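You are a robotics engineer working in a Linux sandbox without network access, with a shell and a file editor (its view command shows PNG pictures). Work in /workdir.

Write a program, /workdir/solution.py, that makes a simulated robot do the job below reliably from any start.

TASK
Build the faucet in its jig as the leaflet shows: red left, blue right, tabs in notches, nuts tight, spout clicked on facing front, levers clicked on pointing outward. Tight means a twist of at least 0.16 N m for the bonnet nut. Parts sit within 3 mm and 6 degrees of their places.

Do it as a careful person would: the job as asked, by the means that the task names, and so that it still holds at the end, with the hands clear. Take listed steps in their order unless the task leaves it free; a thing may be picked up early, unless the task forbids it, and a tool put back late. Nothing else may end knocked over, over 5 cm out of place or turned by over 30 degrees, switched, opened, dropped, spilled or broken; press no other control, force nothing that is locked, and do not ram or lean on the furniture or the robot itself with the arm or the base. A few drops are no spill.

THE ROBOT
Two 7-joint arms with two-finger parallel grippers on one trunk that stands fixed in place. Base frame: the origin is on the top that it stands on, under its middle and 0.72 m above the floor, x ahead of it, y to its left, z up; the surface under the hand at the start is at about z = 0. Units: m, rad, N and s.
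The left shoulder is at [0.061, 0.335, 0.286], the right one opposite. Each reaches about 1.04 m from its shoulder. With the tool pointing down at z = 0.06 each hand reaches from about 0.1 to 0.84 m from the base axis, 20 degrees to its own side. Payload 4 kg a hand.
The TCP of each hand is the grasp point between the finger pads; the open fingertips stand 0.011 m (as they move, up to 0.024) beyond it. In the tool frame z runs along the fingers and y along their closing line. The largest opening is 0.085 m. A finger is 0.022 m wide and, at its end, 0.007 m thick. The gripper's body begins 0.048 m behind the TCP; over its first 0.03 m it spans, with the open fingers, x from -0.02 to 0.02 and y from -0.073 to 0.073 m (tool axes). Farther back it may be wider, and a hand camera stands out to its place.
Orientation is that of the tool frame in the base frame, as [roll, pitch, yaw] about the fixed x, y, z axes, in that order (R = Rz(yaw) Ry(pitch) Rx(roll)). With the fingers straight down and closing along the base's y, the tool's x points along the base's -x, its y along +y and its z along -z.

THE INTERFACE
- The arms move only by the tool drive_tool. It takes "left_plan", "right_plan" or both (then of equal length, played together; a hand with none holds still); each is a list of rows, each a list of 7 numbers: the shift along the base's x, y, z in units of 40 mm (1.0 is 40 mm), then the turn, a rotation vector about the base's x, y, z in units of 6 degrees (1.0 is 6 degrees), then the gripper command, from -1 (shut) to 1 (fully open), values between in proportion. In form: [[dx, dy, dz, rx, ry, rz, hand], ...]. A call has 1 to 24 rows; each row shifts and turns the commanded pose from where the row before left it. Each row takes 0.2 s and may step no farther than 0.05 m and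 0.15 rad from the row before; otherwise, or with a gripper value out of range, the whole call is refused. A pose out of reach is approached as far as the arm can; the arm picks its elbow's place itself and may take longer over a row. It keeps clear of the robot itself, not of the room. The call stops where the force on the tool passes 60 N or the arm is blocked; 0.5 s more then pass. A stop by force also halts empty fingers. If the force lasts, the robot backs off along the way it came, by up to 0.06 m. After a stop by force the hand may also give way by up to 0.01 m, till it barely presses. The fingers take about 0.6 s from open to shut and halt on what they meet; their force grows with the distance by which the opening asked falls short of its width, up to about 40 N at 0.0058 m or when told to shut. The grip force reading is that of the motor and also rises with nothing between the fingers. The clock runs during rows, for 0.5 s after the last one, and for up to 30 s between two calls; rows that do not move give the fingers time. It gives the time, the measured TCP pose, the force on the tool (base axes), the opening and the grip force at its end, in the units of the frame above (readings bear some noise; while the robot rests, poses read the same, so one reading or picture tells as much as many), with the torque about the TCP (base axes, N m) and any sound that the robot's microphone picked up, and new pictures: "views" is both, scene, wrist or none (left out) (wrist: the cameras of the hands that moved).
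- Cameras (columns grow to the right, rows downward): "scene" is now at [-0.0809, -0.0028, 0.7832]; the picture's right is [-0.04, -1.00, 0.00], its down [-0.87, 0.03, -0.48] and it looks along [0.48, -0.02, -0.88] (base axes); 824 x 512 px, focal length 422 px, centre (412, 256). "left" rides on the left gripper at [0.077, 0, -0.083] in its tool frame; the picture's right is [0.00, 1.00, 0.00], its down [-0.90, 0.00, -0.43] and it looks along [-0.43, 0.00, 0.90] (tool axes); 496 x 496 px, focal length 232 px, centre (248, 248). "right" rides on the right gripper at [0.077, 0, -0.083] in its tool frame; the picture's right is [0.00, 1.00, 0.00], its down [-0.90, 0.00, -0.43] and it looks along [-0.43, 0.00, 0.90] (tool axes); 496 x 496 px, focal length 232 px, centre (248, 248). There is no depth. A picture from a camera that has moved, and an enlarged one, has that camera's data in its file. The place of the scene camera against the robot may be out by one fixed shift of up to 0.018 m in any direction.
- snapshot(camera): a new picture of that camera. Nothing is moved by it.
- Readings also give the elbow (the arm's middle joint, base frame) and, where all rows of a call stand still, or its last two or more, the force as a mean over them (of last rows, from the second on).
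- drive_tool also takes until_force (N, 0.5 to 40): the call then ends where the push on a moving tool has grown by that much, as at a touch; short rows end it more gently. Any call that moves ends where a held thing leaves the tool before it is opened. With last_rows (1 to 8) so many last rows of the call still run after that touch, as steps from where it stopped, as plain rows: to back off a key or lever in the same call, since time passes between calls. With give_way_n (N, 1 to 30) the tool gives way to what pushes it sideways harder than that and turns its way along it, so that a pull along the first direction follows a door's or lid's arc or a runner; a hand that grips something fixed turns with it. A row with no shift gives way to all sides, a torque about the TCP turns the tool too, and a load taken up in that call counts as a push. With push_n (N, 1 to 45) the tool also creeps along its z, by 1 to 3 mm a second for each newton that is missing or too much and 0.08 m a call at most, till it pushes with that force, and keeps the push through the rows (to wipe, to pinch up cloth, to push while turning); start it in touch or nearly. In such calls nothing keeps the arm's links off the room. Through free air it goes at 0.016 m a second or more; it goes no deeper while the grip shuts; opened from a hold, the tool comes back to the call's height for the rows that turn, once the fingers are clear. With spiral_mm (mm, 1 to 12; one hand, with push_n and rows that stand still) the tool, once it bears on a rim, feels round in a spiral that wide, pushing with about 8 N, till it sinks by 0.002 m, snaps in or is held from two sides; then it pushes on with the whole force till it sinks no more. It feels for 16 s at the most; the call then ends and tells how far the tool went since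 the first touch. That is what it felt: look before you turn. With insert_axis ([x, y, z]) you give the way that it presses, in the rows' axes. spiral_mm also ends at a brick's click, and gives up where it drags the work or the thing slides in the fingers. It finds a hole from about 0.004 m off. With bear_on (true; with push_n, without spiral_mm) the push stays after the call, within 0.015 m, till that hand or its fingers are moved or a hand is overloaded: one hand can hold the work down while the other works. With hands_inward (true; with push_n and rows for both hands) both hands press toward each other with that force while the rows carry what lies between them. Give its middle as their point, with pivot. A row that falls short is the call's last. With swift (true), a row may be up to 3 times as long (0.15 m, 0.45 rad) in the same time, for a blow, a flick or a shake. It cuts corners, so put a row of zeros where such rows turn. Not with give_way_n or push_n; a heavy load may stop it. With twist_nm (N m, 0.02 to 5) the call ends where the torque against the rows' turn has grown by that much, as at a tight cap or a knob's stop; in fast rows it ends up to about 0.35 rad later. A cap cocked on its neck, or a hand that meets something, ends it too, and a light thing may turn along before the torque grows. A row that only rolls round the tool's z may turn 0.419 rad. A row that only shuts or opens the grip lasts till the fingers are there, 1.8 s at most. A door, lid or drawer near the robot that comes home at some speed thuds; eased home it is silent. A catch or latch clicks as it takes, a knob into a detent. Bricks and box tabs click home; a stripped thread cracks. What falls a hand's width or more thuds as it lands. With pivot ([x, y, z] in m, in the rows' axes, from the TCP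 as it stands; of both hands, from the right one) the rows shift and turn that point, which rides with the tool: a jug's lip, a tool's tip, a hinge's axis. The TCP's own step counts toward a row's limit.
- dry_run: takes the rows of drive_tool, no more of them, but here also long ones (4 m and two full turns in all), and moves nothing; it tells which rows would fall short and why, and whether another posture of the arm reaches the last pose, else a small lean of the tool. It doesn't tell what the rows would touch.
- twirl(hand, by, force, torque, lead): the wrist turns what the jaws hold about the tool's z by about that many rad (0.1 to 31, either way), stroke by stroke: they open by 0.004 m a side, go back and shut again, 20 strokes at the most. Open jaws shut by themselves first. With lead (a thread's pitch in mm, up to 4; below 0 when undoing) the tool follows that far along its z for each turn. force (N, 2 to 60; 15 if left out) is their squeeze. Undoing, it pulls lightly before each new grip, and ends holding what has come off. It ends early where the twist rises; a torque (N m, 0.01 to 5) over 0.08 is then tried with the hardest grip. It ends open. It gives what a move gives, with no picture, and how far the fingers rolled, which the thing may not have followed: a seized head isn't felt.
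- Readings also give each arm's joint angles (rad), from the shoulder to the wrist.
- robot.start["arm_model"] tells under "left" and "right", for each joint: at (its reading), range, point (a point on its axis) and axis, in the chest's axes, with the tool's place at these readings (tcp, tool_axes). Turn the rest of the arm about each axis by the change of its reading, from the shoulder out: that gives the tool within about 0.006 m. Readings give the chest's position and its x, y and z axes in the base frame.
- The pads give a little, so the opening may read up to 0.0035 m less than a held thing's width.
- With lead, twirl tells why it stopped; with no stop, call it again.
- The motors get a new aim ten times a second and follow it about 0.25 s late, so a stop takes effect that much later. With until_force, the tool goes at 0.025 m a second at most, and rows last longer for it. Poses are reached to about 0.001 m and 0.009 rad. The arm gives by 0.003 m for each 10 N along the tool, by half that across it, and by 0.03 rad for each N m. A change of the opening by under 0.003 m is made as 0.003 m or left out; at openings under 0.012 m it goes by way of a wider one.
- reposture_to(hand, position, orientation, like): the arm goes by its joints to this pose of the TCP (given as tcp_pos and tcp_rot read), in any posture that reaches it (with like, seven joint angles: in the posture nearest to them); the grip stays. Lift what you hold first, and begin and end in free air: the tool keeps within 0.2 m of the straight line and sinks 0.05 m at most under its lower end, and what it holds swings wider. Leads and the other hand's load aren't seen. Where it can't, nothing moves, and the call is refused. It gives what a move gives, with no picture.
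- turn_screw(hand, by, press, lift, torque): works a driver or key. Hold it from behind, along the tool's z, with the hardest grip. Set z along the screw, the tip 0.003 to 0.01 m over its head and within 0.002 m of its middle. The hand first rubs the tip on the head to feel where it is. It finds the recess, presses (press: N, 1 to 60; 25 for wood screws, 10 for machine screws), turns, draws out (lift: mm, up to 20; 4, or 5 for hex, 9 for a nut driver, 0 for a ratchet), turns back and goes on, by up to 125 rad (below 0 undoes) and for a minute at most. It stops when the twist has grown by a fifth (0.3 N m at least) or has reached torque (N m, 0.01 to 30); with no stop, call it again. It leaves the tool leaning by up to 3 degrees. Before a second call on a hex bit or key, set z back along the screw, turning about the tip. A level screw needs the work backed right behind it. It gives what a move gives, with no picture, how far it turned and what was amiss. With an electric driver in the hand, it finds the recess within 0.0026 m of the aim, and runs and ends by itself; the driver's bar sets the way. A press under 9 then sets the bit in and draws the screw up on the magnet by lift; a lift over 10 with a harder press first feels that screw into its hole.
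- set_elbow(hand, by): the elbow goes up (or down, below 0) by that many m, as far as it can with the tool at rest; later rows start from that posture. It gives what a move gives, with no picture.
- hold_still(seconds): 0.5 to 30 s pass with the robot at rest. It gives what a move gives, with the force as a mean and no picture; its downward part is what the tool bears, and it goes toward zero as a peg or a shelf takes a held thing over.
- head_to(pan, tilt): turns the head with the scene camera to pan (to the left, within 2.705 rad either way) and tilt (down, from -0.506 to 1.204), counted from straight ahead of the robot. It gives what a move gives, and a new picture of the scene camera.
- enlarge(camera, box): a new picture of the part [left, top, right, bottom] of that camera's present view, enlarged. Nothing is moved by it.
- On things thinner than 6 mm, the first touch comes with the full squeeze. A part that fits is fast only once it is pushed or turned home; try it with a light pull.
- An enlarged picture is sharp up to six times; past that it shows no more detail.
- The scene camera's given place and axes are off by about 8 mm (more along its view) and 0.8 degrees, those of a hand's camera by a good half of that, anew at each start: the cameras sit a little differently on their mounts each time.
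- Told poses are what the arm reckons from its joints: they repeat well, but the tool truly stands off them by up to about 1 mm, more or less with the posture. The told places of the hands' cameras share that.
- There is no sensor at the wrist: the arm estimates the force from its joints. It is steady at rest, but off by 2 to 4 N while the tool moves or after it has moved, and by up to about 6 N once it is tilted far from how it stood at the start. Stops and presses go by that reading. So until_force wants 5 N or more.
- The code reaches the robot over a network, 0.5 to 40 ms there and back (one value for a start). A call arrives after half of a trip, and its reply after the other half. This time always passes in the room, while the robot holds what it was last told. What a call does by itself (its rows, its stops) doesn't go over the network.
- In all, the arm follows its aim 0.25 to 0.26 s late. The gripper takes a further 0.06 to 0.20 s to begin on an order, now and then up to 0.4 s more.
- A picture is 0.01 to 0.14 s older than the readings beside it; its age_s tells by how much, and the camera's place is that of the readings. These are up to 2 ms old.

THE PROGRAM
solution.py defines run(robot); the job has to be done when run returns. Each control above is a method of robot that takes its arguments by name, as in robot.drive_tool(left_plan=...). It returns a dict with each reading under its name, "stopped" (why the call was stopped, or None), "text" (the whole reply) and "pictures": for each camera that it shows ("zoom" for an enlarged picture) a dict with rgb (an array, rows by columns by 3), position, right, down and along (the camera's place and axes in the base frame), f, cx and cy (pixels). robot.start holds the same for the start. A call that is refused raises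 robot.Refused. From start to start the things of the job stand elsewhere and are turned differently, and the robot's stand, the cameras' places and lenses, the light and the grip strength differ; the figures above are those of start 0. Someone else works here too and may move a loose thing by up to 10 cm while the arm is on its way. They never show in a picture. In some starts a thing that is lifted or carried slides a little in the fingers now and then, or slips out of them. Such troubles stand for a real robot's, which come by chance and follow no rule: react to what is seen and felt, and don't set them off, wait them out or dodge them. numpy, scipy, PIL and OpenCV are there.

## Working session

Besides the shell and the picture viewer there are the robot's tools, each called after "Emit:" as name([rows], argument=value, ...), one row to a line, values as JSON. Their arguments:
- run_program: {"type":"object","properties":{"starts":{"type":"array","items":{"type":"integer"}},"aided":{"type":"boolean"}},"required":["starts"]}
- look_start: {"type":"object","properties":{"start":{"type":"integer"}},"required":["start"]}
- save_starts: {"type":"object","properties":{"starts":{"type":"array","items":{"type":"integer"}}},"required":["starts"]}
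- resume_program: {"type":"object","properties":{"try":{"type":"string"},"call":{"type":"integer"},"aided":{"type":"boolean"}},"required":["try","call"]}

Start 0 reads:
time_s: 0.0
left_tcp_pos: [0.3602, 0.1083, 0.3587]
left_tcp_rot: [3.141, 0.0, 3.14]
left_ft_force: [0.0, 0.0, 0.0]
left_wrist_torque: [0.0, 0.0, 0.0]
left_opening: 0.0851
left_grip_force: 0.1
left_joint angles: [0.279, 0.168, -0.426, 1.524, 0.07, 1.464, 2.435]
left_elbow: [0.127, 0.3169, 0.7012]
right_tcp_pos: [0.4856, -0.244, 0.332]
right_tcp_rot: [3.14, 0.0, 3.138]
right_ft_force: [0.0, 0.0, 0.0]
right_wrist_torque: [0.0, 0.0, 0.0]
right_opening: 0.0851
right_grip_force: 0.1
right_joint angles: [-0.492, 0.522, -1.155, 1.396, 0.473, 1.522, 2.506]
right_elbow: [0.236, -0.4349, 0.6538]
chest position: [0.0001, -0.0, 0.2858]
chest axes: [[1.0, -0.0004, 0.0], [0.0004, 1.0, 0.0], [0.0, 0.0, 1.0]]
head pan, tilt: [-0.037, 1.066]
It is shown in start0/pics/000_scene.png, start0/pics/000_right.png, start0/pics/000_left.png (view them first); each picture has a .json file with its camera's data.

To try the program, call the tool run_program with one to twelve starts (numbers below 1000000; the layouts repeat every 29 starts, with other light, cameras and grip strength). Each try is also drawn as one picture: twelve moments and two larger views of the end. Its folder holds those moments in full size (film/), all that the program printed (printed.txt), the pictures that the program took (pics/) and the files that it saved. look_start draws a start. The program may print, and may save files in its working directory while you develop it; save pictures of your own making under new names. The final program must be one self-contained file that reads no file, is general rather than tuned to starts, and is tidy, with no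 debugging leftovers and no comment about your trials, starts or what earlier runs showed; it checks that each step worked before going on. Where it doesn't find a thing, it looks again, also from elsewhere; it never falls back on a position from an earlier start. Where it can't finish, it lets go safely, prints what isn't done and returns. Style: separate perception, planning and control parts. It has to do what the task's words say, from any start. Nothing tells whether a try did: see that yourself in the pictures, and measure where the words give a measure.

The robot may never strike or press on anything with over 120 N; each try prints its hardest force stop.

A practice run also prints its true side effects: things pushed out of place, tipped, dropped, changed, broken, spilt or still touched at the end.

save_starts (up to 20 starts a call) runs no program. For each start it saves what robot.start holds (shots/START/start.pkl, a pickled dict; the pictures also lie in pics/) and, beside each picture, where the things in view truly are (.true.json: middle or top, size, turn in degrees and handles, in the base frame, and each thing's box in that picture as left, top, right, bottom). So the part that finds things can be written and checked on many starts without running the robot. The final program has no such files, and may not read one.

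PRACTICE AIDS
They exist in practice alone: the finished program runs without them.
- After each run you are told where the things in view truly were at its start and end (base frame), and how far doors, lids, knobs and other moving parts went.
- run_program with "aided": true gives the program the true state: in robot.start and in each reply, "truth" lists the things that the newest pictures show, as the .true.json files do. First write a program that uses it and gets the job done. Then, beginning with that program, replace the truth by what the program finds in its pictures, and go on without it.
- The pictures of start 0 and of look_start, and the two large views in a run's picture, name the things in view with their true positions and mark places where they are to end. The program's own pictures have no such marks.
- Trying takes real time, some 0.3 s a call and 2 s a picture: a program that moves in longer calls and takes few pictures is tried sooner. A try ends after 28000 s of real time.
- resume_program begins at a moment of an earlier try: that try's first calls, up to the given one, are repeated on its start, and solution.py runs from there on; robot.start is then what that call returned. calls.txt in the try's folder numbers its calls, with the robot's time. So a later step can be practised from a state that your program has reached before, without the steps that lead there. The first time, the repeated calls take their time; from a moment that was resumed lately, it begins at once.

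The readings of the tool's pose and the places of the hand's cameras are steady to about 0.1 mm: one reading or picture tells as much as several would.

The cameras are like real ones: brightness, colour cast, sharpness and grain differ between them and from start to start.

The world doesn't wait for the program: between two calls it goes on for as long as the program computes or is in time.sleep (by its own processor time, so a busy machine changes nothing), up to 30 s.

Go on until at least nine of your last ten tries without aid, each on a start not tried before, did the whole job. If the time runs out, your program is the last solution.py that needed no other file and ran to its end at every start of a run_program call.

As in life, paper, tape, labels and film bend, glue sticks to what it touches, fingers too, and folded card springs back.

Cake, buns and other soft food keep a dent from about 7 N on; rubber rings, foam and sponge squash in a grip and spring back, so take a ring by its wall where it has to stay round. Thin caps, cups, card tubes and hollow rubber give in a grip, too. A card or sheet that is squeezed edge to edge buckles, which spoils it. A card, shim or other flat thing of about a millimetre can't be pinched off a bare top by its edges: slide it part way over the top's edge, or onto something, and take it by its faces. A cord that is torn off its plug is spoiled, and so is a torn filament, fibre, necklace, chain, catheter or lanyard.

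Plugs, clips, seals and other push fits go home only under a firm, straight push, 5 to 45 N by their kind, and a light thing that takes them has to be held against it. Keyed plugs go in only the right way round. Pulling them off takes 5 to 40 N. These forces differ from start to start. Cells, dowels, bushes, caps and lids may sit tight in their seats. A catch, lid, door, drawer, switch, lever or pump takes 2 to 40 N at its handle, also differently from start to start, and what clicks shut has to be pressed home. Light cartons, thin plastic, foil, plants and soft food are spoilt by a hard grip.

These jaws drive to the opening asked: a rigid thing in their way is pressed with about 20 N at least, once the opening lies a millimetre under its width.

```bash
cd /workdir; ls -laR . | head -50; cat start0/pics/*.json; nproc; free -g; python3 -V
```

```text
.:
total 16
drwxr-xr-x  4 agent agent 4096 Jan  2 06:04 .
drwxr-xr-x 22 root  root  4096 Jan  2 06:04 ..
drwxr-xr-x  2 agent agent 4096 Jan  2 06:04 pics
drwxr-xr-x  3 agent agent 4096 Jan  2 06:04 start0

./pics:
total 8
drwxr-xr-x 2 agent agent 4096 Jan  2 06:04 .
drwxr-xr-x 4 agent agent 4096 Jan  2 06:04 ..

./start0:
total 12
drwxr-xr-x 3 agent agent 4096 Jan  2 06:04 .
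drwxr-xr-x 4 agent agent 4096 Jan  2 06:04 ..
drwxr-xr-x 2 agent agent 4096 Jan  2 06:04 pics

./start0/pics:
total 1424
drwxr-xr-x 2 agent agent   4096 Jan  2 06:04 .
drwxr-xr-x 3 agent agent   4096 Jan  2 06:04 ..
-rw-r--r-- 1 agent agent    196 Jan  1  1970 000_left.json
-rw-r--r-- 1 agent agent 396946 Jan  1  1970 000_left.png
-rw-r--r-- 1 agent agent    197 Jan  1  1970 000_right.json
-rw-r--r-- 1 agent agent 396541 Jan  1  1970 000_right.png
-rw-r--r-- 1 agent agent    200 Jan  1  1970 000_scene.json
-rw-r--r-- 1 agent agent 639268 Jan  1  1970 000_scene.png
{"position": [0.2841, 0.1098, 0.4416], "right": [0.0012, 1.0, -0.0017], "down": [0.9025, -0.0004, 0.4307], "along": [0.4307, -0.002, -0.9025], "f": 231.9, "cx": 248.0, "cy": 248.0, "age_s": 0.029}{"position": [0.4084, -0.2437, 0.416], "right": [0.0033, 1.0, -0.0007], "down": [0.9025, -0.0027, 0.4307], "along": [0.4307, -0.0021, -0.9025], "f": 231.9, "cx": 248.0, "cy": 248.0, "age_s": 0.035}{"position": [-0.0809, -0.0028, 0.7832], "right": [-0.0373, -0.9993, 0.0], "down": [-0.8747, 0.0326, -0.4835], "along": [0.4831, -0.018, -0.8754], "f": 422.5, "cx": 412.0, "cy": 256.0, "age_s": 0.039}2
               total        used        free      shared  buff/cache   available
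Mem:               3           0           3           0           0           3
Swap:              0           0           0
Python 3.13.15
```

View /workdir/start0/pics/000_scene.png

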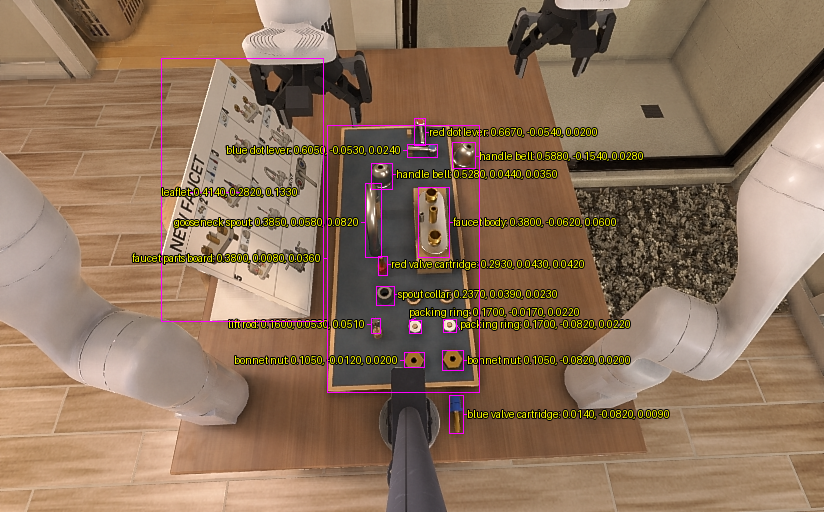

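View /workdir/start0/pics/000_right.png

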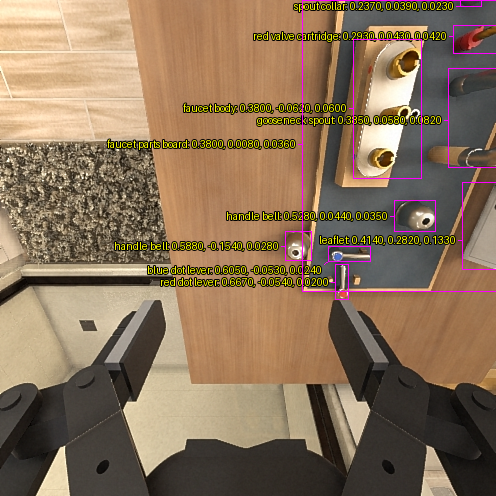

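View /workdir/start0/pics/000_left.png

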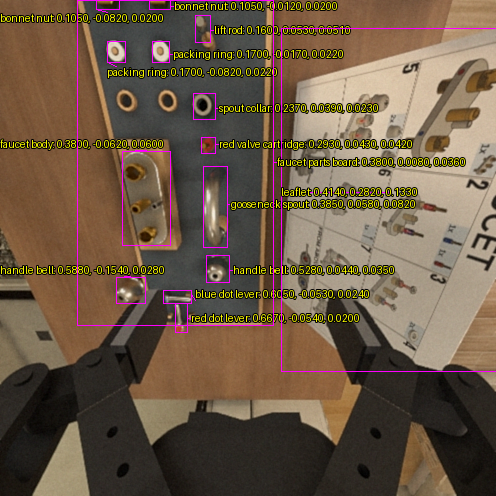

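Emit:
save_starts(starts=[0,1,2,3,4,5,6,7,8,9,10,11,12,13,14,15,16,17,18,19])

```text
shots/0: start.pkl, pics/000_scene.true.json, pics/000_right.true.json, pics/000_left.true.json
shots/1: start.pkl, pics/000_scene.true.json, pics/000_right.true.json, pics/000_left.true.json
shots/2: start.pkl, pics/000_scene.true.json, pics/000_right.true.json, pics/000_left.true.json
shots/3: start.pkl, pics/000_scene.true.json, pics/000_right.true.json, pics/000_left.true.json
shots/4: start.pkl, pics/000_scene.true.json, pics/000_right.true.json, pics/000_left.true.json
shots/5: start.pkl, pics/000_scene.true.json, pics/000_right.true.json, pics/000_left.true.json
shots/6: start.pkl, pics/000_scene.true.json, pics/000_right.true.json, pics/000_left.true.json
shots/7: start.pkl, pics/000_scene.true.json, pics/000_right.true.json, pics/000_left.true.json
shots/8: start.pkl, pics/000_scene.true.json, pics/000_right.true.json, pics/000_left.true.json
shots/9: start.pkl, pics/000_scene.true.json, pics/000_right.true.json, pics/000_left.true.json
shots/10: start.pkl, pics/000_scene.true.json, pics/000_right.true.json, pics/000_left.true.json
shots/11: start.pkl, pics/000_scene.true.json, pics/000_right.true.json, pics/000_left.true.json
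shots/12: start.pkl, pics/000_scene.true.json, pics/000_right.true.json, pics/000_left.true.json
shots/13: start.pkl, pics/000_scene.true.json, pics/000_right.true.json, pics/000_left.true.json
shots/14: start.pkl, pics/000_scene.true.json, pics/000_right.true.json, pics/000_left.true.json
shots/15: start.pkl, pics/000_scene.true.json, pics/000_right.true.json, pics/000_left.true.json
shots/16: start.pkl, pics/000_scene.true.json, pics/000_right.true.json, pics/000_left.true.json
shots/17: start.pkl, pics/000_scene.true.json, pics/000_right.true.json, pics/000_left.true.json
shots/18: start.pkl, pics/000_scene.true.json, pics/000_right.true.json, pics/000_left.true.json
shots/19: start.pkl, pics/000_scene.true.json, pics/000_right.true.json, pics/000_left.true.json
```

Emit:
save_starts(starts=[20,21,22,23,24,25,26,27,28,29,30,31])

```text
shots/20: start.pkl, pics/000_scene.true.json, pics/000_right.true.json, pics/000_left.true.json
shots/21: start.pkl, pics/000_scene.true.json, pics/000_right.true.json, pics/000_left.true.json
shots/22: start.pkl, pics/000_scene.true.json, pics/000_right.true.json, pics/000_left.true.json
shots/23: start.pkl, pics/000_scene.true.json, pics/000_right.true.json, pics/000_left.true.json
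shots/24: start.pkl, pics/000_scene.true.json, pics/000_right.true.json, pics/000_left.true.json
shots/25: start.pkl, pics/000_scene.true.json, pics/000_right.true.json, pics/000_left.true.json
shots/26: start.pkl, pics/000_scene.true.json, pics/000_right.true.json, pics/000_left.true.json
shots/27: start.pkl, pics/000_scene.true.json, pics/000_right.true.json, pics/000_left.true.json
shots/28: start.pkl, pics/000_scene.true.json, pics/000_right.true.json, pics/000_left.true.json
shots/29: start.pkl, pics/000_scene.true.json, pics/000_right.true.json, pics/000_left.true.json
shots/30: start.pkl, pics/000_scene.true.json, pics/000_right.true.json, pics/000_left.true.json
shots/31: start.pkl, pics/000_scene.true.json, pics/000_right.true.json, pics/000_left.true.json
```

```bash
cd /workdir; ls -R shots/0; cat shots/0/pics/000_scene.true.json; python3 -c "
import pickle
d=pickle.load(open('shots/0/start.pkl','rb'))
for k,v in d.items():
    if k=='pictures':
        for c,p in v.items(): print(c,{a:(b if a!='rgb' else b.shape) for a,b in p.items()})
    else: print(k,':',v)
"; pip list 2>/dev/null
```

```text
shots/0:
pics
start.pkl

shots/0/pics:
000_left.json
000_left.png
000_left.true.json
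000_right.json
000_right.png
000_right.true.json
000_scene.json
000_scene.png
000_scene.true.json
{"time_s": 0.0, "things": [{"name": "red valve cartridge", "centre": [0.293, 0.043, 0.042], "size": [0.018, 0.024, 0.06], "yaw": -111.0, "tilt": 0, "foot_top_z": [0.012, 0.072], "box": [378, 256, 387, 275]}, {"name": "packing ring", "centre": [0.17, -0.082, 0.022], "size": [0.023, 0.023, 0.004], "yaw": 0.0, "tilt": 0, "foot_top_z": [0.02, 0.024], "box": [443, 319, 456, 332]}, {"name": "handle bell", "centre": [0.588, -0.154, 0.028], "size": [0.047, 0.047, 0.046], "yaw": -123.0, "tilt": 16, "foot_top_z": [-0.002, 0.059], "box": [452, 142, 475, 168]}, {"name": "blue valve cartridge", "centre": [0.014, -0.082, 0.009], "size": [0.018, 0.024, 0.06], "yaw": -90.0, "tilt": 90, "foot_top_z": [-0.002, 0.02], "box": [449, 395, 463, 433]}, {"name": "packing ring", "centre": [0.17, -0.017, 0.022], "size": [0.023, 0.023, 0.004], "yaw": 0.0, "tilt": 0, "foot_top_z": [0.02, 0.024], "box": [409, 320, 421, 333]}, {"name": "handle bell", "centre": [0.528, 0.044, 0.035], "size": [0.047, 0.047, 0.046], "yaw": 171.0, "tilt": 0, "foot_top_z": [0.012, 0.058], "box": [371, 163, 392, 189]}, {"name": "spout collar", "centre": [0.237, 0.039, 0.023], "size": [0.034, 0.032, 0.022], "yaw": -84.0, "tilt": 0, "foot_top_z": [0.012, 0.034], "box": [376, 286, 394, 305]}, {"name": "lift rod", "centre": [0.16, 0.053, 0.051], "size": [0.014, 0.014, 0.078], "yaw": 0.0, "tilt": 0, "foot_top_z": [0.012, 0.09], "box": [371, 318, 380, 333]}, {"name": "bonnet nut", "centre": [0.105, -0.082, 0.02], "size": [0.031, 0.036, 0.016], "yaw": 0.0, "tilt": 0, "foot_top_z": [0.012, 0.028], "box": [442, 350, 463, 370]}, {"name": "red dot lever", "centre": [0.667, -0.054, 0.02], "size": [0.071, 0.023, 0.024], "yaw": 4.0, "tilt":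 18, "foot_top_z": [-0.003, 0.043], "box": [414, 118, 425, 145]}, {"name": "bonnet nut", "centre": [0.105, -0.012, 0.02], "size": [0.031, 0.036, 0.016], "yaw": 0.0, "tilt": 0, "foot_top_z": [0.012, 0.028], "box": [404, 352, 424, 367]}, {"name": "blue dot lever", "centre": [0.605, -0.053, 0.024], "size": [0.071, 0.023, 0.024], "yaw": 90.0, "tilt": 0, "foot_top_z": [0.012, 0.037], "box": [407, 144, 437, 157]}, {"name": "gooseneck spout", "centre": [0.385, 0.058, 0.082], "size": [0.024, 0.117, 0.141], "yaw": 90.0, "tilt": 0, "foot_top_z": [0.012, 0.153], "box": [365, 183, 381, 257]}, {"name": "leaflet", "centre": [0.414, 0.282, 0.133], "size": [0.42, 0.193, 0.265], "yaw": 0.0, "tilt": 0, "foot_top_z": [0.0, 0.265], "box": [161, 58, 323, 321]}, {"name": "faucet body", "centre": [0.38, -0.062, 0.06], "size": [0.158, 0.056, 0.088], "yaw": 0.0, "tilt": 0, "foot_top_z": [0.016, 0.104], "box": [418, 187, 449, 257]}, {"name": "faucet parts board", "centre": [0.38, 0.008, 0.036], "size": [0.64, 0.27, 0.072], "yaw": 0.0, "tilt": 0, "foot_top_z": [0.0, 0.072], "box": [327, 125, 479, 392]}]}stopped : None
text : time_s: 0.0
left_tcp_pos: [0.3602, 0.1083, 0.3587]
left_tcp_rot: [3.141, 0.0, 3.14]
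left_ft_force: [0.0, 0.0, 0.0]
left_wrist_torque: [0.0, 0.0, 0.0]
left_opening: 0.0851
left_grip_force: 0.1
left_joint angles: [0.279, 0.168, -0.426, 1.524, 0.07, 1.464, 2.435]
left_elbow: [0.127, 0.3169, 0.7012]
right_tcp_pos: [0.4856, -0.244, 0.332]
right_tcp_rot: [3.14, 0.0, 3.138]
right_ft_force: [0.0, 0.0, 0.0]
right_wrist_torque: [0.0, 0.0, 0.0]
right_opening: 0.0851
right_grip_force: 0.1
right_joint angles: [-0.492, 0.522, -1.155, 1.396, 0.473, 1.522, 2.506]
right_elbow: [0.236, -0.4349, 0.6538]
chest position: [0.0001, -0.0, 0.2858]
chest axes: [[1.0, -0.0004, 0.0], [0.0004, 1.0, 0.0], [0.0, 0.0, 1.0]]
head pan, tilt: [-0.037, 1.066]
time_s : 0.0
left_tcp_pos : [0.3602, 0.1083, 0.3587]
left_tcp_rot : [3.141, 0.0, 3.14]
left_ft_force : [0.0, 0.0, 0.0]
left_wrist_torque : [0.0, 0.0, 0.0]
left_opening : 0.0851
left_grip_force : 0.1
left_joint angles : [0.279, 0.168, -0.426, 1.524, 0.07, 1.464, 2.435]
left_elbow : [0.127, 0.3169, 0.7012]
right_tcp_pos : [0.4856, -0.244, 0.332]
right_tcp_rot : [3.14, 0.0, 3.138]
right_ft_force : [0.0, 0.0, 0.0]
right_wrist_torque : [0.0, 0.0, 0.0]
right_opening : 0.0851
right_grip_force : 0.1
right_joint angles : [-0.492, 0.522, -1.155, 1.396, 0.473, 1.522, 2.506]
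right_elbow : [0.236, -0.4349, 0.6538]
chest position : [0.0001, -0.0, 0.2858]
chest axes : [[1.0, -0.0004, 0.0], [0.0004, 1.0, 0.0], [0.0, 0.0, 1.0]]
head pan, tilt : [-0.037, 1.066]
scene {'position': array([-0.0809, -0.0028,  0.7832]), 'right': array([-0.0373, -0.9993,  0.    ]), 'down': array([-0.8747,  0.0326, -0.4835]), 'along': array([ 0.4831, -0.018 , -0.8754]), 'f': 422.5, 'cx': 412.0, 'cy': 256.0, 'age_s': 0.039, 'rgb': (512, 824, 3)}
right {'position': array([ 0.4084, -0.2437,  0.416 ]), 'right': array([ 3.3e-03,  1.0e+00, -7.0e-04]), 'down': array([ 0.9025, -0.0027,  0.4307]), 'along': array([ 0.4307, -0.0021, -0.9025]), 'f': 231.9, 'cx': 248.0, 'cy': 248.0, 'age_s': 0.035, 'rgb': (496, 496, 3)}
left {'position': array([0.2841, 0.1098, 0.4416]), 'right': array([ 0.0012,  1.    , -0.0017]), 'down': array([ 9.025e-01, -4.000e-04,  4.307e-01]), 'along': array([ 0.4307, -0.002 , -0.9025]), 'f': 231.9, 'cx': 248.0, 'cy': 248.0, 'age_s': 0.029, 'rgb': (496, 496, 3)}
arm_model : {'left': {'at': [0.27925, 0.1679, -0.42621, 1.5242, 0.06964, 1.46416, 2.43491], 'range': [[-3.05433, 3.05433], [-2.19911, 2.19911], [-3.05433, 3.05433], [0.03491, 2.53073], [-3.05433, 3.05433], [-2.04204, 2.04204], [-3.05433, 3.05433]], 'point': [[0.06, 0.33, -0.1283], [0.0615, 0.3352, 0.0], [0.097, 0.3316, 0.2075], [0.1267, 0.3171, 0.4153], [0.2801, 0.1775, 0.3937], [0.36, 0.1089, 0.3824], [0.36, 0.1087, 0.215]], 'axis': [[0.0, 0.0, -1.0], [0.2757, 0.9613, 0.0], [0.1606, -0.046, 0.986], [0.6428, 0.7629, -0.0691], [0.7556, -0.6463, -0.1061], [0.65, 0.7599, 0.0001], [0.0003, -0.0002, -1.0]], 'slides': [False, False, False, False, False, False, False], 'tcp': [0.36, 0.1087, 0.0729], 'tool_axes': [[-1.0, 0.0008, -0.0003], [0.0008, 1.0, -0.0002], [0.0003, -0.0002, -1.0]]}, 'right': {'at': [-0.49183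, 0.52116, -1.15471, 1.39609, 0.47281, 1.5228, 2.50717], 'range': [[-3.05433, 3.05433], [-2.19911, 2.19911], [-3.05433, 3.05433], [0.03491, 2.53073], [-3.05433, 3.05433], [-2.04204, 2.04204], [-3.05433, 3.05433]], 'point': [[0.06, -0.33, -0.1283], [0.0575, -0.3347, 0.0], [0.1468, -0.3898, 0.1825], [0.2359, -0.4346, 0.3678], [0.4006, -0.307, 0.3609], [0.4859, -0.2444, 0.3558], [0.4858, -0.2441, 0.1884]], 'axis': [[0.0, 0.0, 1.0], [0.4723, 0.8814, 0.0], [-0.4389, 0.2352, -0.8672], [-0.5083, 0.7309, 0.4554], [-0.806, -0.59, 0.0474], [-0.5907, 0.8069, 0.0006], [-0.0001, -0.0009, 1.0]], 'slides': [False, False, False, False, False, False, False], 'tcp': [0.4858, -0.2439, 0.0463], 'tool_axes': [[-1.0, 0.0026, -0.0001], [0.0026, 1.0, 0.0009], [0.0001, 0.0009, -1.0]]}}
```

```bash
cd /workdir; mkdir -p v; python3 -c "
import json,pickle
from PIL import Image
import numpy as np
for s in range(32):
    t=json.load(open(f'shots/{s}/pics/000_scene.true.json'))['things']
    d=pickle.load(open(f'shots/{s}/start.pkl','rb'))
    print('---',s, d['left_tcp_pos'], d['right_tcp_pos'], d['head pan, tilt'], d['pictures']['scene']['position'], d['chest position'])
    for x in sorted(t,key=lambda a:a['name']):
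        if s<6: print('  ',x['name'],x['centre'],x['size'],x['yaw'],x['tilt'])
for k in range(4):
    ims=[pickle.load(open(f'shots/{s}/start.pkl','rb'))['pictures']['scene']['rgb'][60:480,180:640] for s in range(8*k,8*k+8)]
    Image.fromarray(np.vstack([np.hstack(ims[:4]),np.hstack(ims[4:])])).save(f'v/all{k}.png')
"
```

```text
--- 0 [0.3602, 0.1083, 0.3587] [0.4856, -0.244, 0.332] [-0.037, 1.066] [-0.0809 -0.0028  0.7832] [0.0001, -0.0, 0.2858]
   blue dot lever [0.605, -0.053, 0.024] [0.071, 0.023, 0.024] 90.0 0
   blue valve cartridge [0.014, -0.082, 0.009] [0.018, 0.024, 0.06] -90.0 90
   bonnet nut [0.105, -0.082, 0.02] [0.031, 0.036, 0.016] 0.0 0
   bonnet nut [0.105, -0.012, 0.02] [0.031, 0.036, 0.016] 0.0 0
   faucet body [0.38, -0.062, 0.06] [0.158, 0.056, 0.088] 0.0 0
   faucet parts board [0.38, 0.008, 0.036] [0.64, 0.27, 0.072] 0.0 0
   gooseneck spout [0.385, 0.058, 0.082] [0.024, 0.117, 0.141] 90.0 0
   handle bell [0.588, -0.154, 0.028] [0.047, 0.047, 0.046] -123.0 16
   handle bell [0.528, 0.044, 0.035] [0.047, 0.047, 0.046] 171.0 0
   leaflet [0.414, 0.282, 0.133] [0.42, 0.193, 0.265] 0.0 0
   lift rod [0.16, 0.053, 0.051] [0.014, 0.014, 0.078] 0.0 0
   packing ring [0.17, -0.082, 0.022] [0.023, 0.023, 0.004] 0.0 0
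   packing ring [0.17, -0.017, 0.022] [0.023, 0.023, 0.004] 0.0 0
   red dot lever [0.667, -0.054, 0.02] [0.071, 0.023, 0.024] 4.0 18
   red valve cartridge [0.293, 0.043, 0.042] [0.018, 0.024, 0.06] -111.0 0
   spout collar [0.237, 0.039, 0.023] [0.034, 0.032, 0.022] -84.0 0
--- 1 [0.4121, 0.2041, 0.3077] [0.4411, -0.1289, 0.336] [0.077, 1.035] [-0.0783  0.0063  0.7856] [0.0002, 0.0002, 0.2858]
   blue dot lever [0.195, 0.053, 0.024] [0.071, 0.023, 0.024] -90.0 0
   blue valve cartridge [0.564, 0.17, 0.03] [0.018, 0.024, 0.06] 106.0 0
   bonnet nut [0.713, 0.091, 0.02] [0.031, 0.036, 0.016] 19.0 0
   bonnet nut [0.695, 0.012, 0.02] [0.031, 0.036, 0.016] 180.0 0
   faucet body [0.42, 0.062, 0.06] [0.158, 0.056, 0.088] 180.0 0
   faucet parts board [0.42, -0.008, 0.036] [0.64, 0.27, 0.072] 180.0 0
   gooseneck spout [0.415, -0.058, 0.082] [0.024, 0.117, 0.141] -90.0 0
   handle bell [0.265, 0.077, 0.035] [0.047, 0.047, 0.046] 180.0 0
   handle bell [0.265, -0.008, 0.035] [0.047, 0.047, 0.046] 180.0 0
   leaflet [0.406, -0.274, 0.133] [0.42, 0.193, 0.265] -180.0 0
   lift rod [0.64, -0.053, 0.051] [0.014, 0.014, 0.078] -180.0 0
   packing ring [0.63, 0.082, 0.022] [0.023, 0.023, 0.004] 180.0 0
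   packing ring [0.63, 0.017, 0.022] [0.023, 0.023, 0.004] 180.0 0
   red dot lever [0.135, 0.053, 0.024] [0.071, 0.023, 0.024] 90.0 0
   red valve cartridge [0.667, 0.112, 0.042] [0.018, 0.024, 0.06] -25.0 0
   spout collar [0.538, -0.033, 0.023] [0.034, 0.032, 0.022] 106.0 0
--- 2 [0.3379, 0.165, 0.3729] [0.3614, -0.1046, 0.3675] [-0.077, 1.042] [-0.0789 -0.0063  0.7851] [0.0, 0.0, 0.2857]
   blue dot lever [0.195, 0.053, 0.024] [0.071, 0.023, 0.024] -90.0 0
   blue valve cartridge [0.576, 0.167, 0.03] [0.018, 0.024, 0.06] 4.0 0
   bonnet nut [0.702, 0.066, 0.02] [0.031, 0.036, 0.016] -148.0 0
   bonnet nut [0.695, 0.012, 0.02] [0.031, 0.036, 0.016] 180.0 0
   faucet body [0.42, 0.062, 0.06] [0.158, 0.056, 0.088] 180.0 0
   faucet parts board [0.42, -0.008, 0.036] [0.64, 0.27, 0.072] 180.0 0
   gooseneck spout [0.415, -0.058, 0.082] [0.024, 0.117, 0.141] -90.0 0
   handle bell [0.265, 0.077, 0.035] [0.047, 0.047, 0.046] -180.0 0
   handle bell [0.193, -0.034, 0.035] [0.047, 0.047, 0.046] 147.0 0
   leaflet [0.411, -0.278, 0.133] [0.42, 0.193, 0.265] 179.0 0
   lift rod [0.64, -0.053, 0.051] [0.014, 0.014, 0.078] -180.0 0
   packing ring [0.63, 0.082, 0.022] [0.023, 0.023, 0.004] 180.0 0
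   packing ring [0.63, 0.017, 0.022] [0.023, 0.023, 0.004] 180.0 0
   red dot lever [0.135, 0.053, 0.024] [0.071, 0.023, 0.024] 90.0 0
   red valve cartridge [0.595, -0.05, 0.042] [0.018, 0.024, 0.06] 121.0 0
   spout collar [0.717, -0.058, 0.023] [0.034, 0.032, 0.022] 41.0 0
--- 3 [0.4133, 0.2011, 0.3492] [0.4451, -0.1135, 0.3174] [0.209, 1.052] [-0.0813  0.0167  0.7843] [-0.0001, 0.0002, 0.2859]
   blue dot lever [0.195, 0.053, 0.024] [0.071, 0.023, 0.024] -90.0 0
   blue valve cartridge [0.528, 0.071, 0.042] [0.018, 0.024, 0.06] -59.0 0
   bonnet nut [0.695, 0.082, 0.02] [0.031, 0.036, 0.016] 180.0 0
   bonnet nut [0.7, 0.003, 0.02] [0.031, 0.036, 0.016] 68.0 0
   faucet body [0.42, 0.062, 0.06] [0.158, 0.056, 0.088] -180.0 0
   faucet parts board [0.42, -0.008, 0.036] [0.64, 0.27, 0.072] 180.0 0
   gooseneck spout [0.415, -0.058, 0.082] [0.024, 0.117, 0.141] -90.0 0
   handle bell [0.218, 0.147, 0.029] [0.047, 0.047, 0.046] 176.0 19
   handle bell [0.255, 0.024, 0.035] [0.047, 0.047, 0.046] -74.0 0
   leaflet [0.417, -0.265, 0.133] [0.42, 0.193, 0.265] 178.0 0
   lift rod [0.64, -0.053, 0.051] [0.014, 0.014, 0.078] -180.0 0
   packing ring [0.63, 0.082, 0.022] [0.023, 0.023, 0.004] 180.0 0
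   packing ring [0.63, 0.017, 0.022] [0.023, 0.023, 0.004] -180.0 0
   red dot lever [0.137, 0.074, 0.023] [0.071, 0.023, 0.024] -73.0 6
   red valve cartridge [0.505, -0.039, 0.042] [0.018, 0.024, 0.06] -37.0 0
   spout collar [0.648, 0.146, 0.011] [0.034, 0.032, 0.022] -68.0 0
--- 4 [0.3564, 0.1203, 0.3864] [0.4178, -0.1925, 0.3796] [0.054, 1.026] [-0.0774  0.0044  0.7864] [0.0001, -0.0001, 0.2859]
   blue dot lever [0.195, 0.053, 0.024] [0.071, 0.023, 0.024] -90.0 0
   blue valve cartridge [0.521, -0.066, 0.042] [0.018, 0.024, 0.06] -153.0 0
   bonnet nut [0.695, 0.082, 0.02] [0.031, 0.036, 0.016] 180.0 0
   bonnet nut [0.695, 0.012, 0.02] [0.031, 0.036, 0.016] 180.0 0
   faucet body [0.42, 0.062, 0.06] [0.158, 0.056, 0.088] 180.0 0
   faucet parts board [0.42, -0.008, 0.036] [0.64, 0.27, 0.072] 180.0 0
   gooseneck spout [0.415, -0.058, 0.082] [0.024, 0.117, 0.141] -90.0 0
   handle bell [0.294, 0.002, 0.035] [0.047, 0.047, 0.046] -37.0 0
   handle bell [0.193, -0.026, 0.035] [0.047, 0.047, 0.046] -13.0 0
   leaflet [0.427, -0.279, 0.133] [0.42, 0.193, 0.265] 180.0 0
   lift rod [0.64, -0.053, 0.051] [0.014, 0.014, 0.078] -180.0 0
   packing ring [0.63, 0.082, 0.022] [0.023, 0.023, 0.004] 180.0 0
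   packing ring [0.63, 0.017, 0.022] [0.023, 0.023, 0.004] 180.0 0
   red dot lever [0.135, 0.053, 0.024] [0.071, 0.023, 0.024] 90.0 0
   red valve cartridge [0.698, -0.047, 0.042] [0.018, 0.024, 0.06] 138.0 0
   spout collar [0.544, 0.066, 0.023] [0.034, 0.032, 0.022] 76.0 0
--- 5 [0.389, 0.245, 0.3821] [0.3686, -0.0735, 0.383] [-0.019, 1.045] [-0.079  -0.0015  0.7848] [-0.0001, -0.0001, 0.2859]
   blue dot lever [0.195, 0.053, 0.024] [0.071, 0.023, 0.024] -90.0 0
   blue valve cartridge [0.59, 0.112, 0.042] [0.018, 0.024, 0.06] 150.0 0
   bonnet nut [0.695, 0.082, 0.02] [0.031, 0.036, 0.016] 180.0 0
   bonnet nut [0.695, 0.012, 0.02] [0.031, 0.036, 0.016] 180.0 0
   faucet body [0.42, 0.062, 0.06] [0.158, 0.056, 0.088] 180.0 0
   faucet parts board [0.42, -0.008, 0.036] [0.64, 0.27, 0.072] 180.0 0
   gooseneck spout [0.415, -0.058, 0.082] [0.024, 0.117, 0.141] -90.0 0
   handle bell [0.184, 0.157, 0.023] [0.047, 0.047, 0.046] 103.0 0
   handle bell [0.24, -0.027, 0.035] [0.047, 0.047, 0.046] -111.0 0
   leaflet [0.406, -0.268, 0.133] [0.42, 0.193, 0.265] 178.0 0
   lift rod [0.64, -0.053, 0.051] [0.014, 0.014, 0.078] -180.0 0
   packing ring [0.63, 0.082, 0.022] [0.023, 0.023, 0.004] 180.0 0
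   packing ring [0.63, 0.017, 0.022] [0.023, 0.023, 0.004] 180.0 0
   red dot lever [0.135, 0.053, 0.024] [0.071, 0.023, 0.024] 90.0 0
   red valve cartridge [0.541, 0.12, 0.042] [0.018, 0.024, 0.06] -64.0 0
   spout collar [0.512, -0.008, 0.023] [0.034, 0.032, 0.022] 59.0 0
--- 6 [0.4535, 0.2998, 0.3295] [0.3561, -0.1216, 0.3851] [0.286, 1.011] [-0.0792  0.0239  0.7877] [0.0, 0.0, 0.2859]
--- 7 [0.3647, 0.0915, 0.3442] [0.3999, -0.2274, 0.3734] [-0.133, 1.072] [-0.0819 -0.0103  0.7828] [-0.0, 0.0, 0.2859]
--- 8 [0.4552, 0.297, 0.31] [0.4445, -0.1166, 0.2913] [-0.253, 1.086] [-0.0851 -0.0193  0.7817] [-0.0, -0.0, 0.2858]
--- 9 [0.4394, 0.1356, 0.3131] [0.4002, -0.225, 0.3755] [-0.553, 1.007] [-0.0882 -0.0443  0.788 ] [0.0002, 0.0002, 0.2858]
--- 10 [0.3364, 0.1681, 0.3674] [0.4377, -0.142, 0.2882] [0.059, 1.012] [-0.0762  0.005   0.7876] [0.0, 0.0, 0.2857]
--- 11 [0.4197, 0.187, 0.3311] [0.4255, -0.1748, 0.3138] [-0.01, 1.03] [-0.0776 -0.001   0.7861] [0.0001, -0.0002, 0.2857]
--- 12 [0.3867, 0.2501, 0.365] [0.4401, -0.1338, 0.3148] [0.358, 1.012] [-0.0813  0.0293  0.7876] [-0.0001, -0.0, 0.2856]
--- 13 [0.473, 0.2679, 0.3111] [0.3629, -0.1001, 0.3508] [-0.08, 1.038] [-0.0786 -0.0066  0.7853] [0.0001, -0.0, 0.2857]
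--- 14 [0.4556, 0.2964, 0.3414] [0.445, -0.1175, 0.3332] [0.164, 1.038] [-0.0795  0.0134  0.7854] [-0.0001, 0.0001, 0.2858]
--- 15 [0.4058, 0.2159, 0.3388] [0.3658, -0.0875, 0.3325] [0.042, 1.03] [-0.0776  0.0035  0.7861] [0.0, 0.0, 0.2857]
--- 16 [0.388, 0.2469, 0.2975] [0.4331, -0.1539, 0.3237] [0.489, 1.131] [-0.0955  0.0344  0.7783] [-0.0, 0.0, 0.2859]
--- 17 [0.4422, 0.3164, 0.2985] [0.372, -0.0556, 0.3526] [0.264, 1.035] [-0.0808  0.0214  0.7857] [-0.0001, -0.0, 0.2858]
--- 18 [0.4077, 0.2117, 0.3582] [0.4227, -0.1803, 0.3588] [0.51, 1.009] [-0.0864  0.0411  0.7878] [0.0001, 0.0, 0.2858]
--- 19 [0.4127, 0.2028, 0.3729] [0.3672, -0.0832, 0.3339] [0.517, 1.073] [-0.0918  0.0387  0.7826] [-0.0001, -0.0001, 0.2858]
--- 20 [0.3952, 0.2355, 0.3488] [0.3621, -0.1032, 0.3682] [0.192, 1.037] [-0.0797  0.0156  0.7855] [-0.0001, -0.0, 0.2858]
--- 21 [0.4601, 0.2897, 0.3329] [0.3633, -0.0955, 0.3756] [-0.326, 1.112] [-0.089  -0.024   0.7797] [0.0001, 0.0, 0.2858]
--- 22 [0.4629, 0.2847, 0.3631] [0.4301, -0.1604, 0.368] [-0.024, 1.023] [-0.0769 -0.0019  0.7868] [0.0, 0.0003, 0.2856]
--- 23 [0.448, 0.1048, 0.3033] [0.4795, -0.2561, 0.3402] [0.248, 1.171] [-0.093   0.017   0.7753] [-0.0, 0.0001, 0.2858]
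--- 24 [0.3686, 0.0766, 0.3947] [0.4274, -0.3357, 0.3247] [-0.141, 1.093] [-0.084  -0.0107  0.7812] [-0.0001, 0.0002, 0.2858]
--- 25 [0.5334, 0.3504, 0.2953] [0.4294, -0.1639, 0.3331] [0.52, 0.939] [-0.0819  0.0448  0.7939] [0.0001, 0.0001, 0.2859]
--- 26 [0.4489, 0.3053, 0.3568] [0.4387, -0.1372, 0.3447] [0.417, 1.023] [-0.084   0.0336  0.7868] [0.0001, 0.0001, 0.2858]
--- 27 [0.3911, 0.2423, 0.3711] [0.3663, -0.085, 0.3571] [0.145, 1.044] [-0.0796  0.0117  0.7851] [-0.0, -0.0, 0.2858]
--- 28 [0.326, 0.1875, 0.3921] [0.4348, -0.1474, 0.3125] [0.033, 1.026] [-0.0772  0.0027  0.7864] [-0.0002, -0.0001, 0.2857]
--- 29 [0.3459, 0.1473, 0.3903] [0.426, -0.1729, 0.328] [-0.124, 1.093] [-0.0839 -0.0095  0.7811] [-0.0001, -0.0001, 0.2859]
--- 30 [0.3829, 0.2549, 0.3369] [0.3612, -0.1075, 0.3669] [0.08, 1.03] [-0.0778  0.0067  0.7862] [-0.0, -0.0001, 0.2857]
--- 31 [0.5028, 0.2075, 0.298] [0.3541, -0.128, 0.3932] [0.408, 1.026] [-0.0841  0.0329  0.7865] [0.0001, -0.0001, 0.2859]
```

View /workdir/v/all0.png

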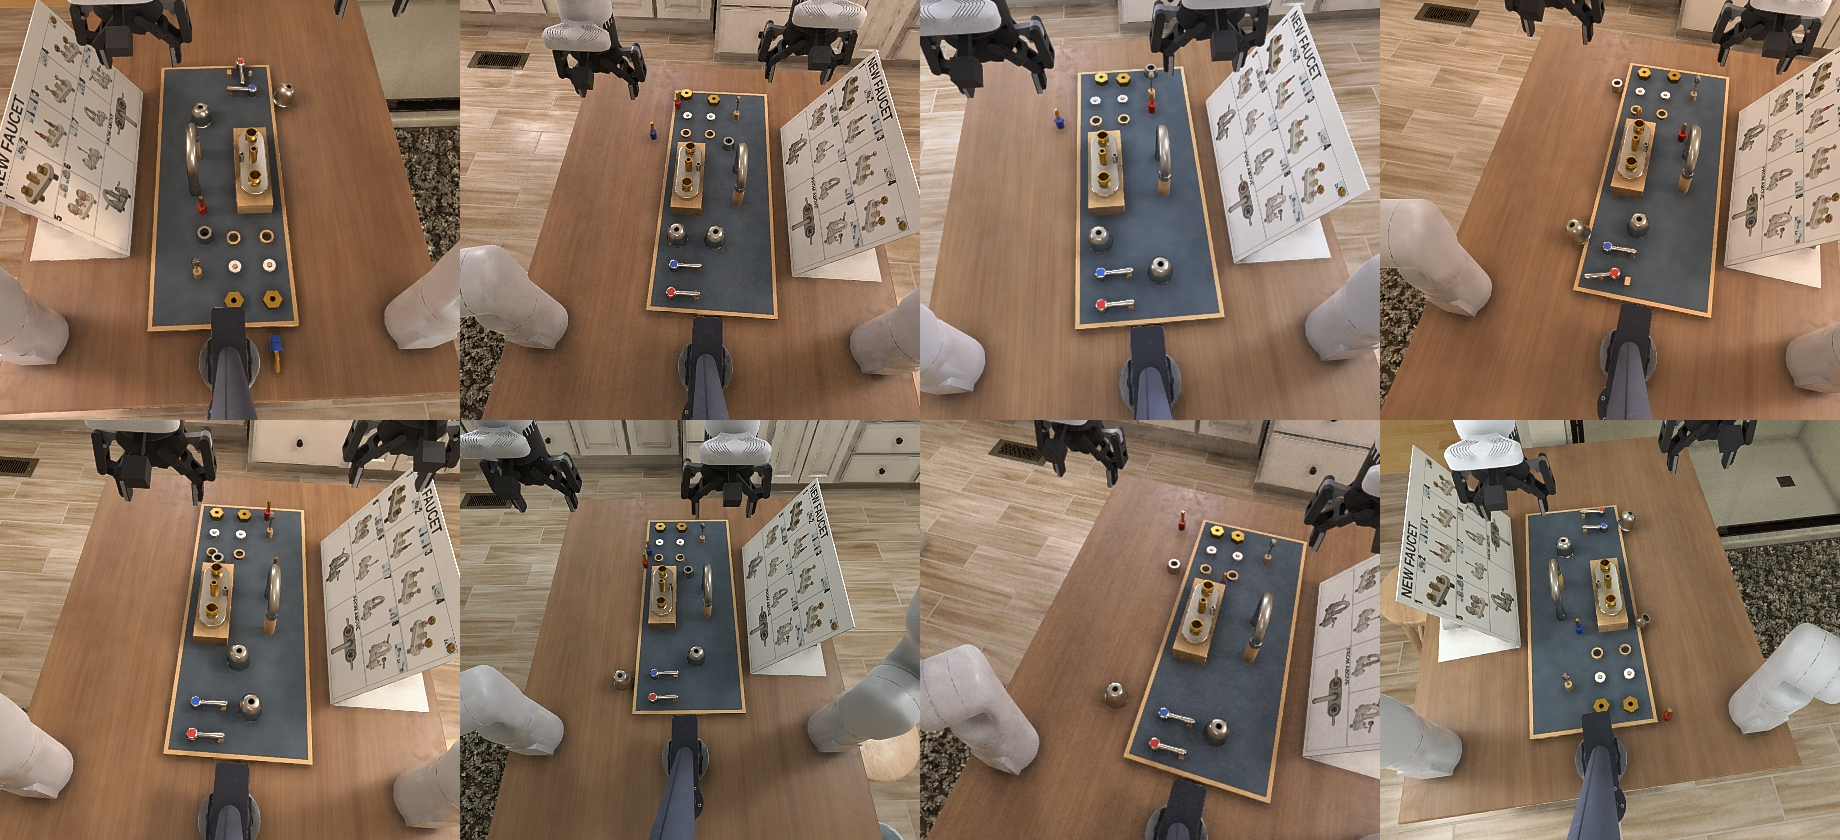

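```bash
cd /workdir; cat > tab.py <<'E'
import json,pickle,collections
import numpy as np
rows=collections.defaultdict(list)
for s in range(32):
    T={}
    seen=[]
    for c in ['scene','left','right']:
        for x in json.load(open(f'shots/{s}/pics/000_{c}.true.json'))['things']:
            k=(x['name'],tuple(x['centre']))
            if k not in seen: seen.append(k); T[k]=x
    t=list(T.values())
    b=[x for x in t if x['name']=='faucet parts board'][0]
    a=np.radians(b['yaw']);R=np.array([[np.cos(a),np.sin(a)],[-np.sin(a),np.cos(a)]])
    rows['board'].append((s,b['centre'],b['yaw'],len(t)))
    for x in t:
        p=R@(np.array(x['centre'][:2])-b['centre'][:2])
        rows[x['name']].append((s,int(round(p[0]*1000)),int(round(p[1]*1000)),int(x['centre'][2]*1000),int((x['yaw']-b['yaw']+180)%360-180),x['tilt']))
for k,v in rows.items():
    print('==',k)
    if k=='board': print(v); continue
    c=collections.defaultdict(list)
    for r in v: c[r[1:]].append(r[0])
    print('; '.join(f'{a}:{b if len(b)<4 else "x"+str(len(b))}' for a,b in c.items()).replace(', ',','))
E
python3 tab.py
```

```text
== board
[(0, [0.38, 0.008, 0.036], 0.0, 16), (1, [0.42, -0.008, 0.036], 180.0, 16), (2, [0.42, -0.008, 0.036], 180.0, 16), (3, [0.42, -0.008, 0.036], 180.0, 16), (4, [0.42, -0.008, 0.036], 180.0, 16), (5, [0.42, -0.008, 0.036], 180.0, 16), (6, [0.42, -0.008, 0.036], 180.0, 16), (7, [0.38, 0.008, 0.036], 0.0, 16), (8, [0.42, -0.008, 0.036], 180.0, 16), (9, [0.38, 0.008, 0.036], 0.0, 16), (10, [0.42, -0.008, 0.036], 180.0, 16), (11, [0.42, -0.008, 0.036], -180.0, 16), (12, [0.42, -0.008, 0.036], 180.0, 16), (13, [0.42, -0.008, 0.036], 180.0, 16), (14, [0.42, -0.008, 0.036], 180.0, 16), (15, [0.42, -0.008, 0.036], 180.0, 16), (16, [0.42, -0.008, 0.036], 180.0, 16), (17,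 [0.42, -0.008, 0.036], 180.0, 16), (18, [0.42, -0.008, 0.036], 180.0, 16), (19, [0.42, -0.008, 0.036], 180.0, 16), (20, [0.42, -0.008, 0.036], 180.0, 16), (21, [0.42, -0.008, 0.036], 180.0, 16), (22, [0.42, -0.008, 0.036], 180.0, 16), (23, [0.38, 0.008, 0.036], 0.0, 16), (24, [0.38, 0.008, 0.036], 0.0, 16), (25, [0.42, -0.008, 0.036], 180.0, 16), (26, [0.42, -0.008, 0.036], 180.0, 16), (27, [0.42, -0.008, 0.036], 180.0, 16), (28, [0.42, -0.008, 0.036], 180.0, 16), (29, [0.38, 0.008, 0.036], 0.0, 16), (30, [0.42, -0.008, 0.036], 180.0, 16), (31, [0.42, -0.008, 0.036], 180.0, 16)]
== red valve cartridge
(-87,35,42,-111,0):[0,29]; (-247,-120,42,155,0):[1,30]; (-175,42,42,-59,0):[2,31]; (-85,31,42,143,0):[3]; (-278,39,42,-42,0):[4]; (-121,-128,42,116,0):[5]; (-280,-183,30,-50,0):[6]; (-311,-155,30,5,0):[7]; (-299,-167,30,145,0):[8]; (-92,-157,30,-34,0):[9]; (-298,35,42,-76,0):[10]; (-273,56,42,-46,0):[11]; (-126,-95,42,-159,0):[12]; (-172,-176,30,98,0):[13]; (-73,-160,30,151,0):[14]; (-124,-26,42,-10,0):[15]; (-95,-157,30,-22,0):[16]; (-305,-183,30,-65,0):[17]; (-44,-10,42,-131,0):[18]; (-263,-164,30,-12,0):[19]; (-311,-171,30,151,0):[20]; (-124,-175,30,143,0):[21]; (-303,39,42,-39,0):[22]; (-48,-3,42,-16,0):[23]; (-131,-211,9,148,90):[24]; (-261,-160,30,140,0):[25]; (-31,2,42,-15,0):[26]; (-188,-145,30,139,0):[27]; (-91,-8,42,154,0):[28]
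== packing ring
(-210,-90,22,0,0):x32; (-210,-25,22,0,0):x32
== handle bell
(208,-162,28,-123,16):[0,29]; (148,36,35,171,0):[0,29]; (155,-85,35,0,0):x9; (155,0,35,0,0):x4; (227,26,35,-33,0):[2,31]; (202,-155,29,-4,19):[3]; (165,-32,35,106,0):[3]; (126,-10,35,143,0):[4]; (227,18,35,167,0):[4]; (236,-165,23,-77,0):[5]; (180,19,35,69,0):[5]; (212,-187,23,-172,0):[6]; (229,18,35,94,0):[6]; (240,-156,29,157,19):[7]; (162,28,35,-120,0):[7]; (232,-150,31,-77,25):[8]; (230,38,35,-83,0):[8]; (243,28,35,-154,0):[9]; (142,-10,35,-80,0):[9]; (132,23,35,-89,0):[10]; (232,38,35,-123,0):[11]; (134,-16,35,-79,0):[11]; (191,26,35,26,0):[12]; (231,-162,23,28,0):[12]; (151,2,35,107,0):[13]; (234,40,35,27,0):[13]; (242,30,35,98,0):[14]; (101,26,35,-177,0):[14]; (231,-174,23,143,0):[15]; (162,19,35,-170,0):[15]; (227,-172,23,104,0):[16]; (211,-181,23,27,0):[17]; (145,1,35,-3,0):[17]; (170,-30,35,112,0):[18]; (238,-163,23,-138,0):[18]; (198,-155,29,-112,19):[19]; (201,23,35,-151,0):[19]; (202,-180,23,-70,0):[20]; (147,31,35,-86,0):[20]; (125,4,35,154,0):[21]; (120,17,35,-177,0):[22]; (220,-158,29,-133,17):[24]; (180,35,35,-104,0):[24]; (203,-184,23,99,0):[25]; (137,-16,35,-167,0):[25]; (210,-150,30,49,24):[26]; (220,39,35,127,0):[26]; (134,23,35,-52,0):[27]; (245,-157,29,-83,18):[27]; (243,37,35,-43,0):[28]
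== blue valve cartridge
(-366,-90,9,-90,90):[0,29]; (-144,-178,30,-74,0):[1,30]; (-156,-175,30,-176,0):[2,31]; (-108,-79,42,121,0):[3]; (-101,58,42,27,0):[4]; (-170,-120,42,-30,0):[5]; (-107,-41,42,-132,0):[6]; (-86,11,42,136,0):[7]; (-233,-173,30,-69,0):[8]; (-295,31,42,-137,0):[9]; (-365,-13,9,91,90):[10]; (-109,-190,9,16,90):[11]; (-108,-178,30,1,0):[12]; (-83,-163,30,-140,0):[13]; (-133,-57,42,-9,0):[14]; (-364,9,9,97,90):[15]; (-105,-10,42,-47,0):[16]; (-83,-184,30,33,0):[17]; (-112,37,42,20,0):[18]; (-218,-184,9,-2,90):[19]; (-40,5,42,62,0):[20]; (-172,20,42,105,0):[21]; (-139,22,42,63,0):[22]; (-104,15,42,15,0):[23]; (-96,-187,9,-163,90):[24]; (-38,7,42,15,0):[25]; (-112,-106,42,83,0):[26]; (-229,-185,30,92,0):[27]; (-274,46,42,-49,0):[28]
== spout collar
(-143,31,23,-84,0):[0,29]; (-118,25,23,-74,0):[1,30]; (-297,50,23,-139,0):[2,31]; (-228,-154,11,112,0):[3]; (-124,-74,23,-104,0):[4]; (-92,0,23,-121,0):[5]; (-142,-166,11,147,0):[6]; (-79,-145,19,-154,35):[7]; (-111,-20,23,169,0):[8]; (-150,45,23,0,0):[9]; (-310,-168,11,-140,0):[10]; (-173,-160,11,-28,0):[11]; (-120,-24,23,51,0):[12]; (-333,34,17,-122,28):[13]; (-77,5,23,159,0):[14]; (-104,-167,11,18,0):[15]; (-148,-176,11,-89,0):[16]; (-139,-163,11,-113,0):[17]; (-333,-62,18,-19,29):[18]; (-305,55,23,-41,0):[19]; (-97,11,23,18,0):[20]; (-215,-176,11,-102,0):[21]; (-152,-185,11,52,0):[22]; (-208,-180,11,-144,0):[23]; (-144,-145,19,-176,35):[24]; (-124,-153,11,-125,0):[25]; (-87,-153,11,125,0):[26]; (-76,-2,23,-14,0):[27]; (-113,-147,18,166,29):[28]
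== lift rod
(-220,45,51,0,0):x30; (-219,46,51,0,2):[11,12]
== bonnet nut
(-275,-90,20,0,0):x20; (-275,-20,20,0,0):x23; (-293,-99,20,-161,0):[1,30]; (-282,-74,20,32,0):[2,31]; (-280,-11,20,-112,0):[3]; (-273,-37,20,-23,0):[6]; (-279,-82,20,27,0):[7]; (-286,-101,20,-125,0):[10]; (-286,-7,20,-145,0):[12]; (-278,-32,20,79,0):[13]; (-276,-39,20,-79,0):[14]; (-288,-92,20,115,0):[15]; (-287,-99,20,32,0):[16]; (-268,0,20,-123,0):[16]; (-280,-79,20,1,0):[17]; (-288,-17,20,-132,0):[17]; (-259,-109,20,-147,0):[20]; (-291,-104,20,141,0):[22]; (-262,-3,20,-112,0):[24]; (-257,-75,20,160,0):[25]; (-256,-16,20,-174,0):[28]
== red dot lever
(287,-62,20,4,18):[0,29]; (285,-61,24,-90,0):x23; (283,-82,23,107,6):[3]; (289,-71,20,149,18):[8]; (314,-62,16,-176,31):[9]; (284,-74,20,43,18):[15]; (266,-70,20,-91,18):[19]; (298,-84,20,146,19):[20]; (309,-59,17,168,27):[23]
== blue dot lever
(225,-61,24,90,0):x29; (215,-63,24,69,0):[10]; (210,-79,20,115,18):[11]; (225,-79,21,138,13):[22]
== gooseneck spout
(5,50,82,90,0):x32
== leaflet
(34,274,133,0,0):[0,29]; (14,266,133,0,0):[1,30]; (9,270,133,-1,0):[2,31]; (3,257,133,-2,0):[3]; (-7,271,133,0,0):[4]; (14,260,133,-2,0):[5]; (9,276,133,1,0):[6]; (100,262,133,4,0):[7]; (-69,273,133,-1,0):[8]; (36,263,133,2,0):[9]; (-17,257,133,2,0):[10]; (-51,270,133,1,0):[11]; (-11,267,133,1,0):[12]; (-14,264,133,-1,0):[13]; (-10,261,133,1,0):[14]; (-38,265,133,-1,0):[15]; (-37,276,133,-1,0):[16]; (-1,249,133,0,0):[17]; (-85,258,133,3,0):[18]; (-6,264,133,1,0):[19]; (-42,265,133,-3,0):[20]; (-26,257,133,2,0):[21]; (31,259,133,3,0):[22]; (60,261,133,4,0):[23]; (37,262,133,2,0):[24]; (-21,258,133,3,0):[25]; (-19,259,133,3,0):[26]; (-18,269,133,1,0):[27]; (10,251,133,0,0):[28]
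== faucet body
(0,-70,60,0,0):x32
== faucet parts board
(0,0,36,0,0):x32
```

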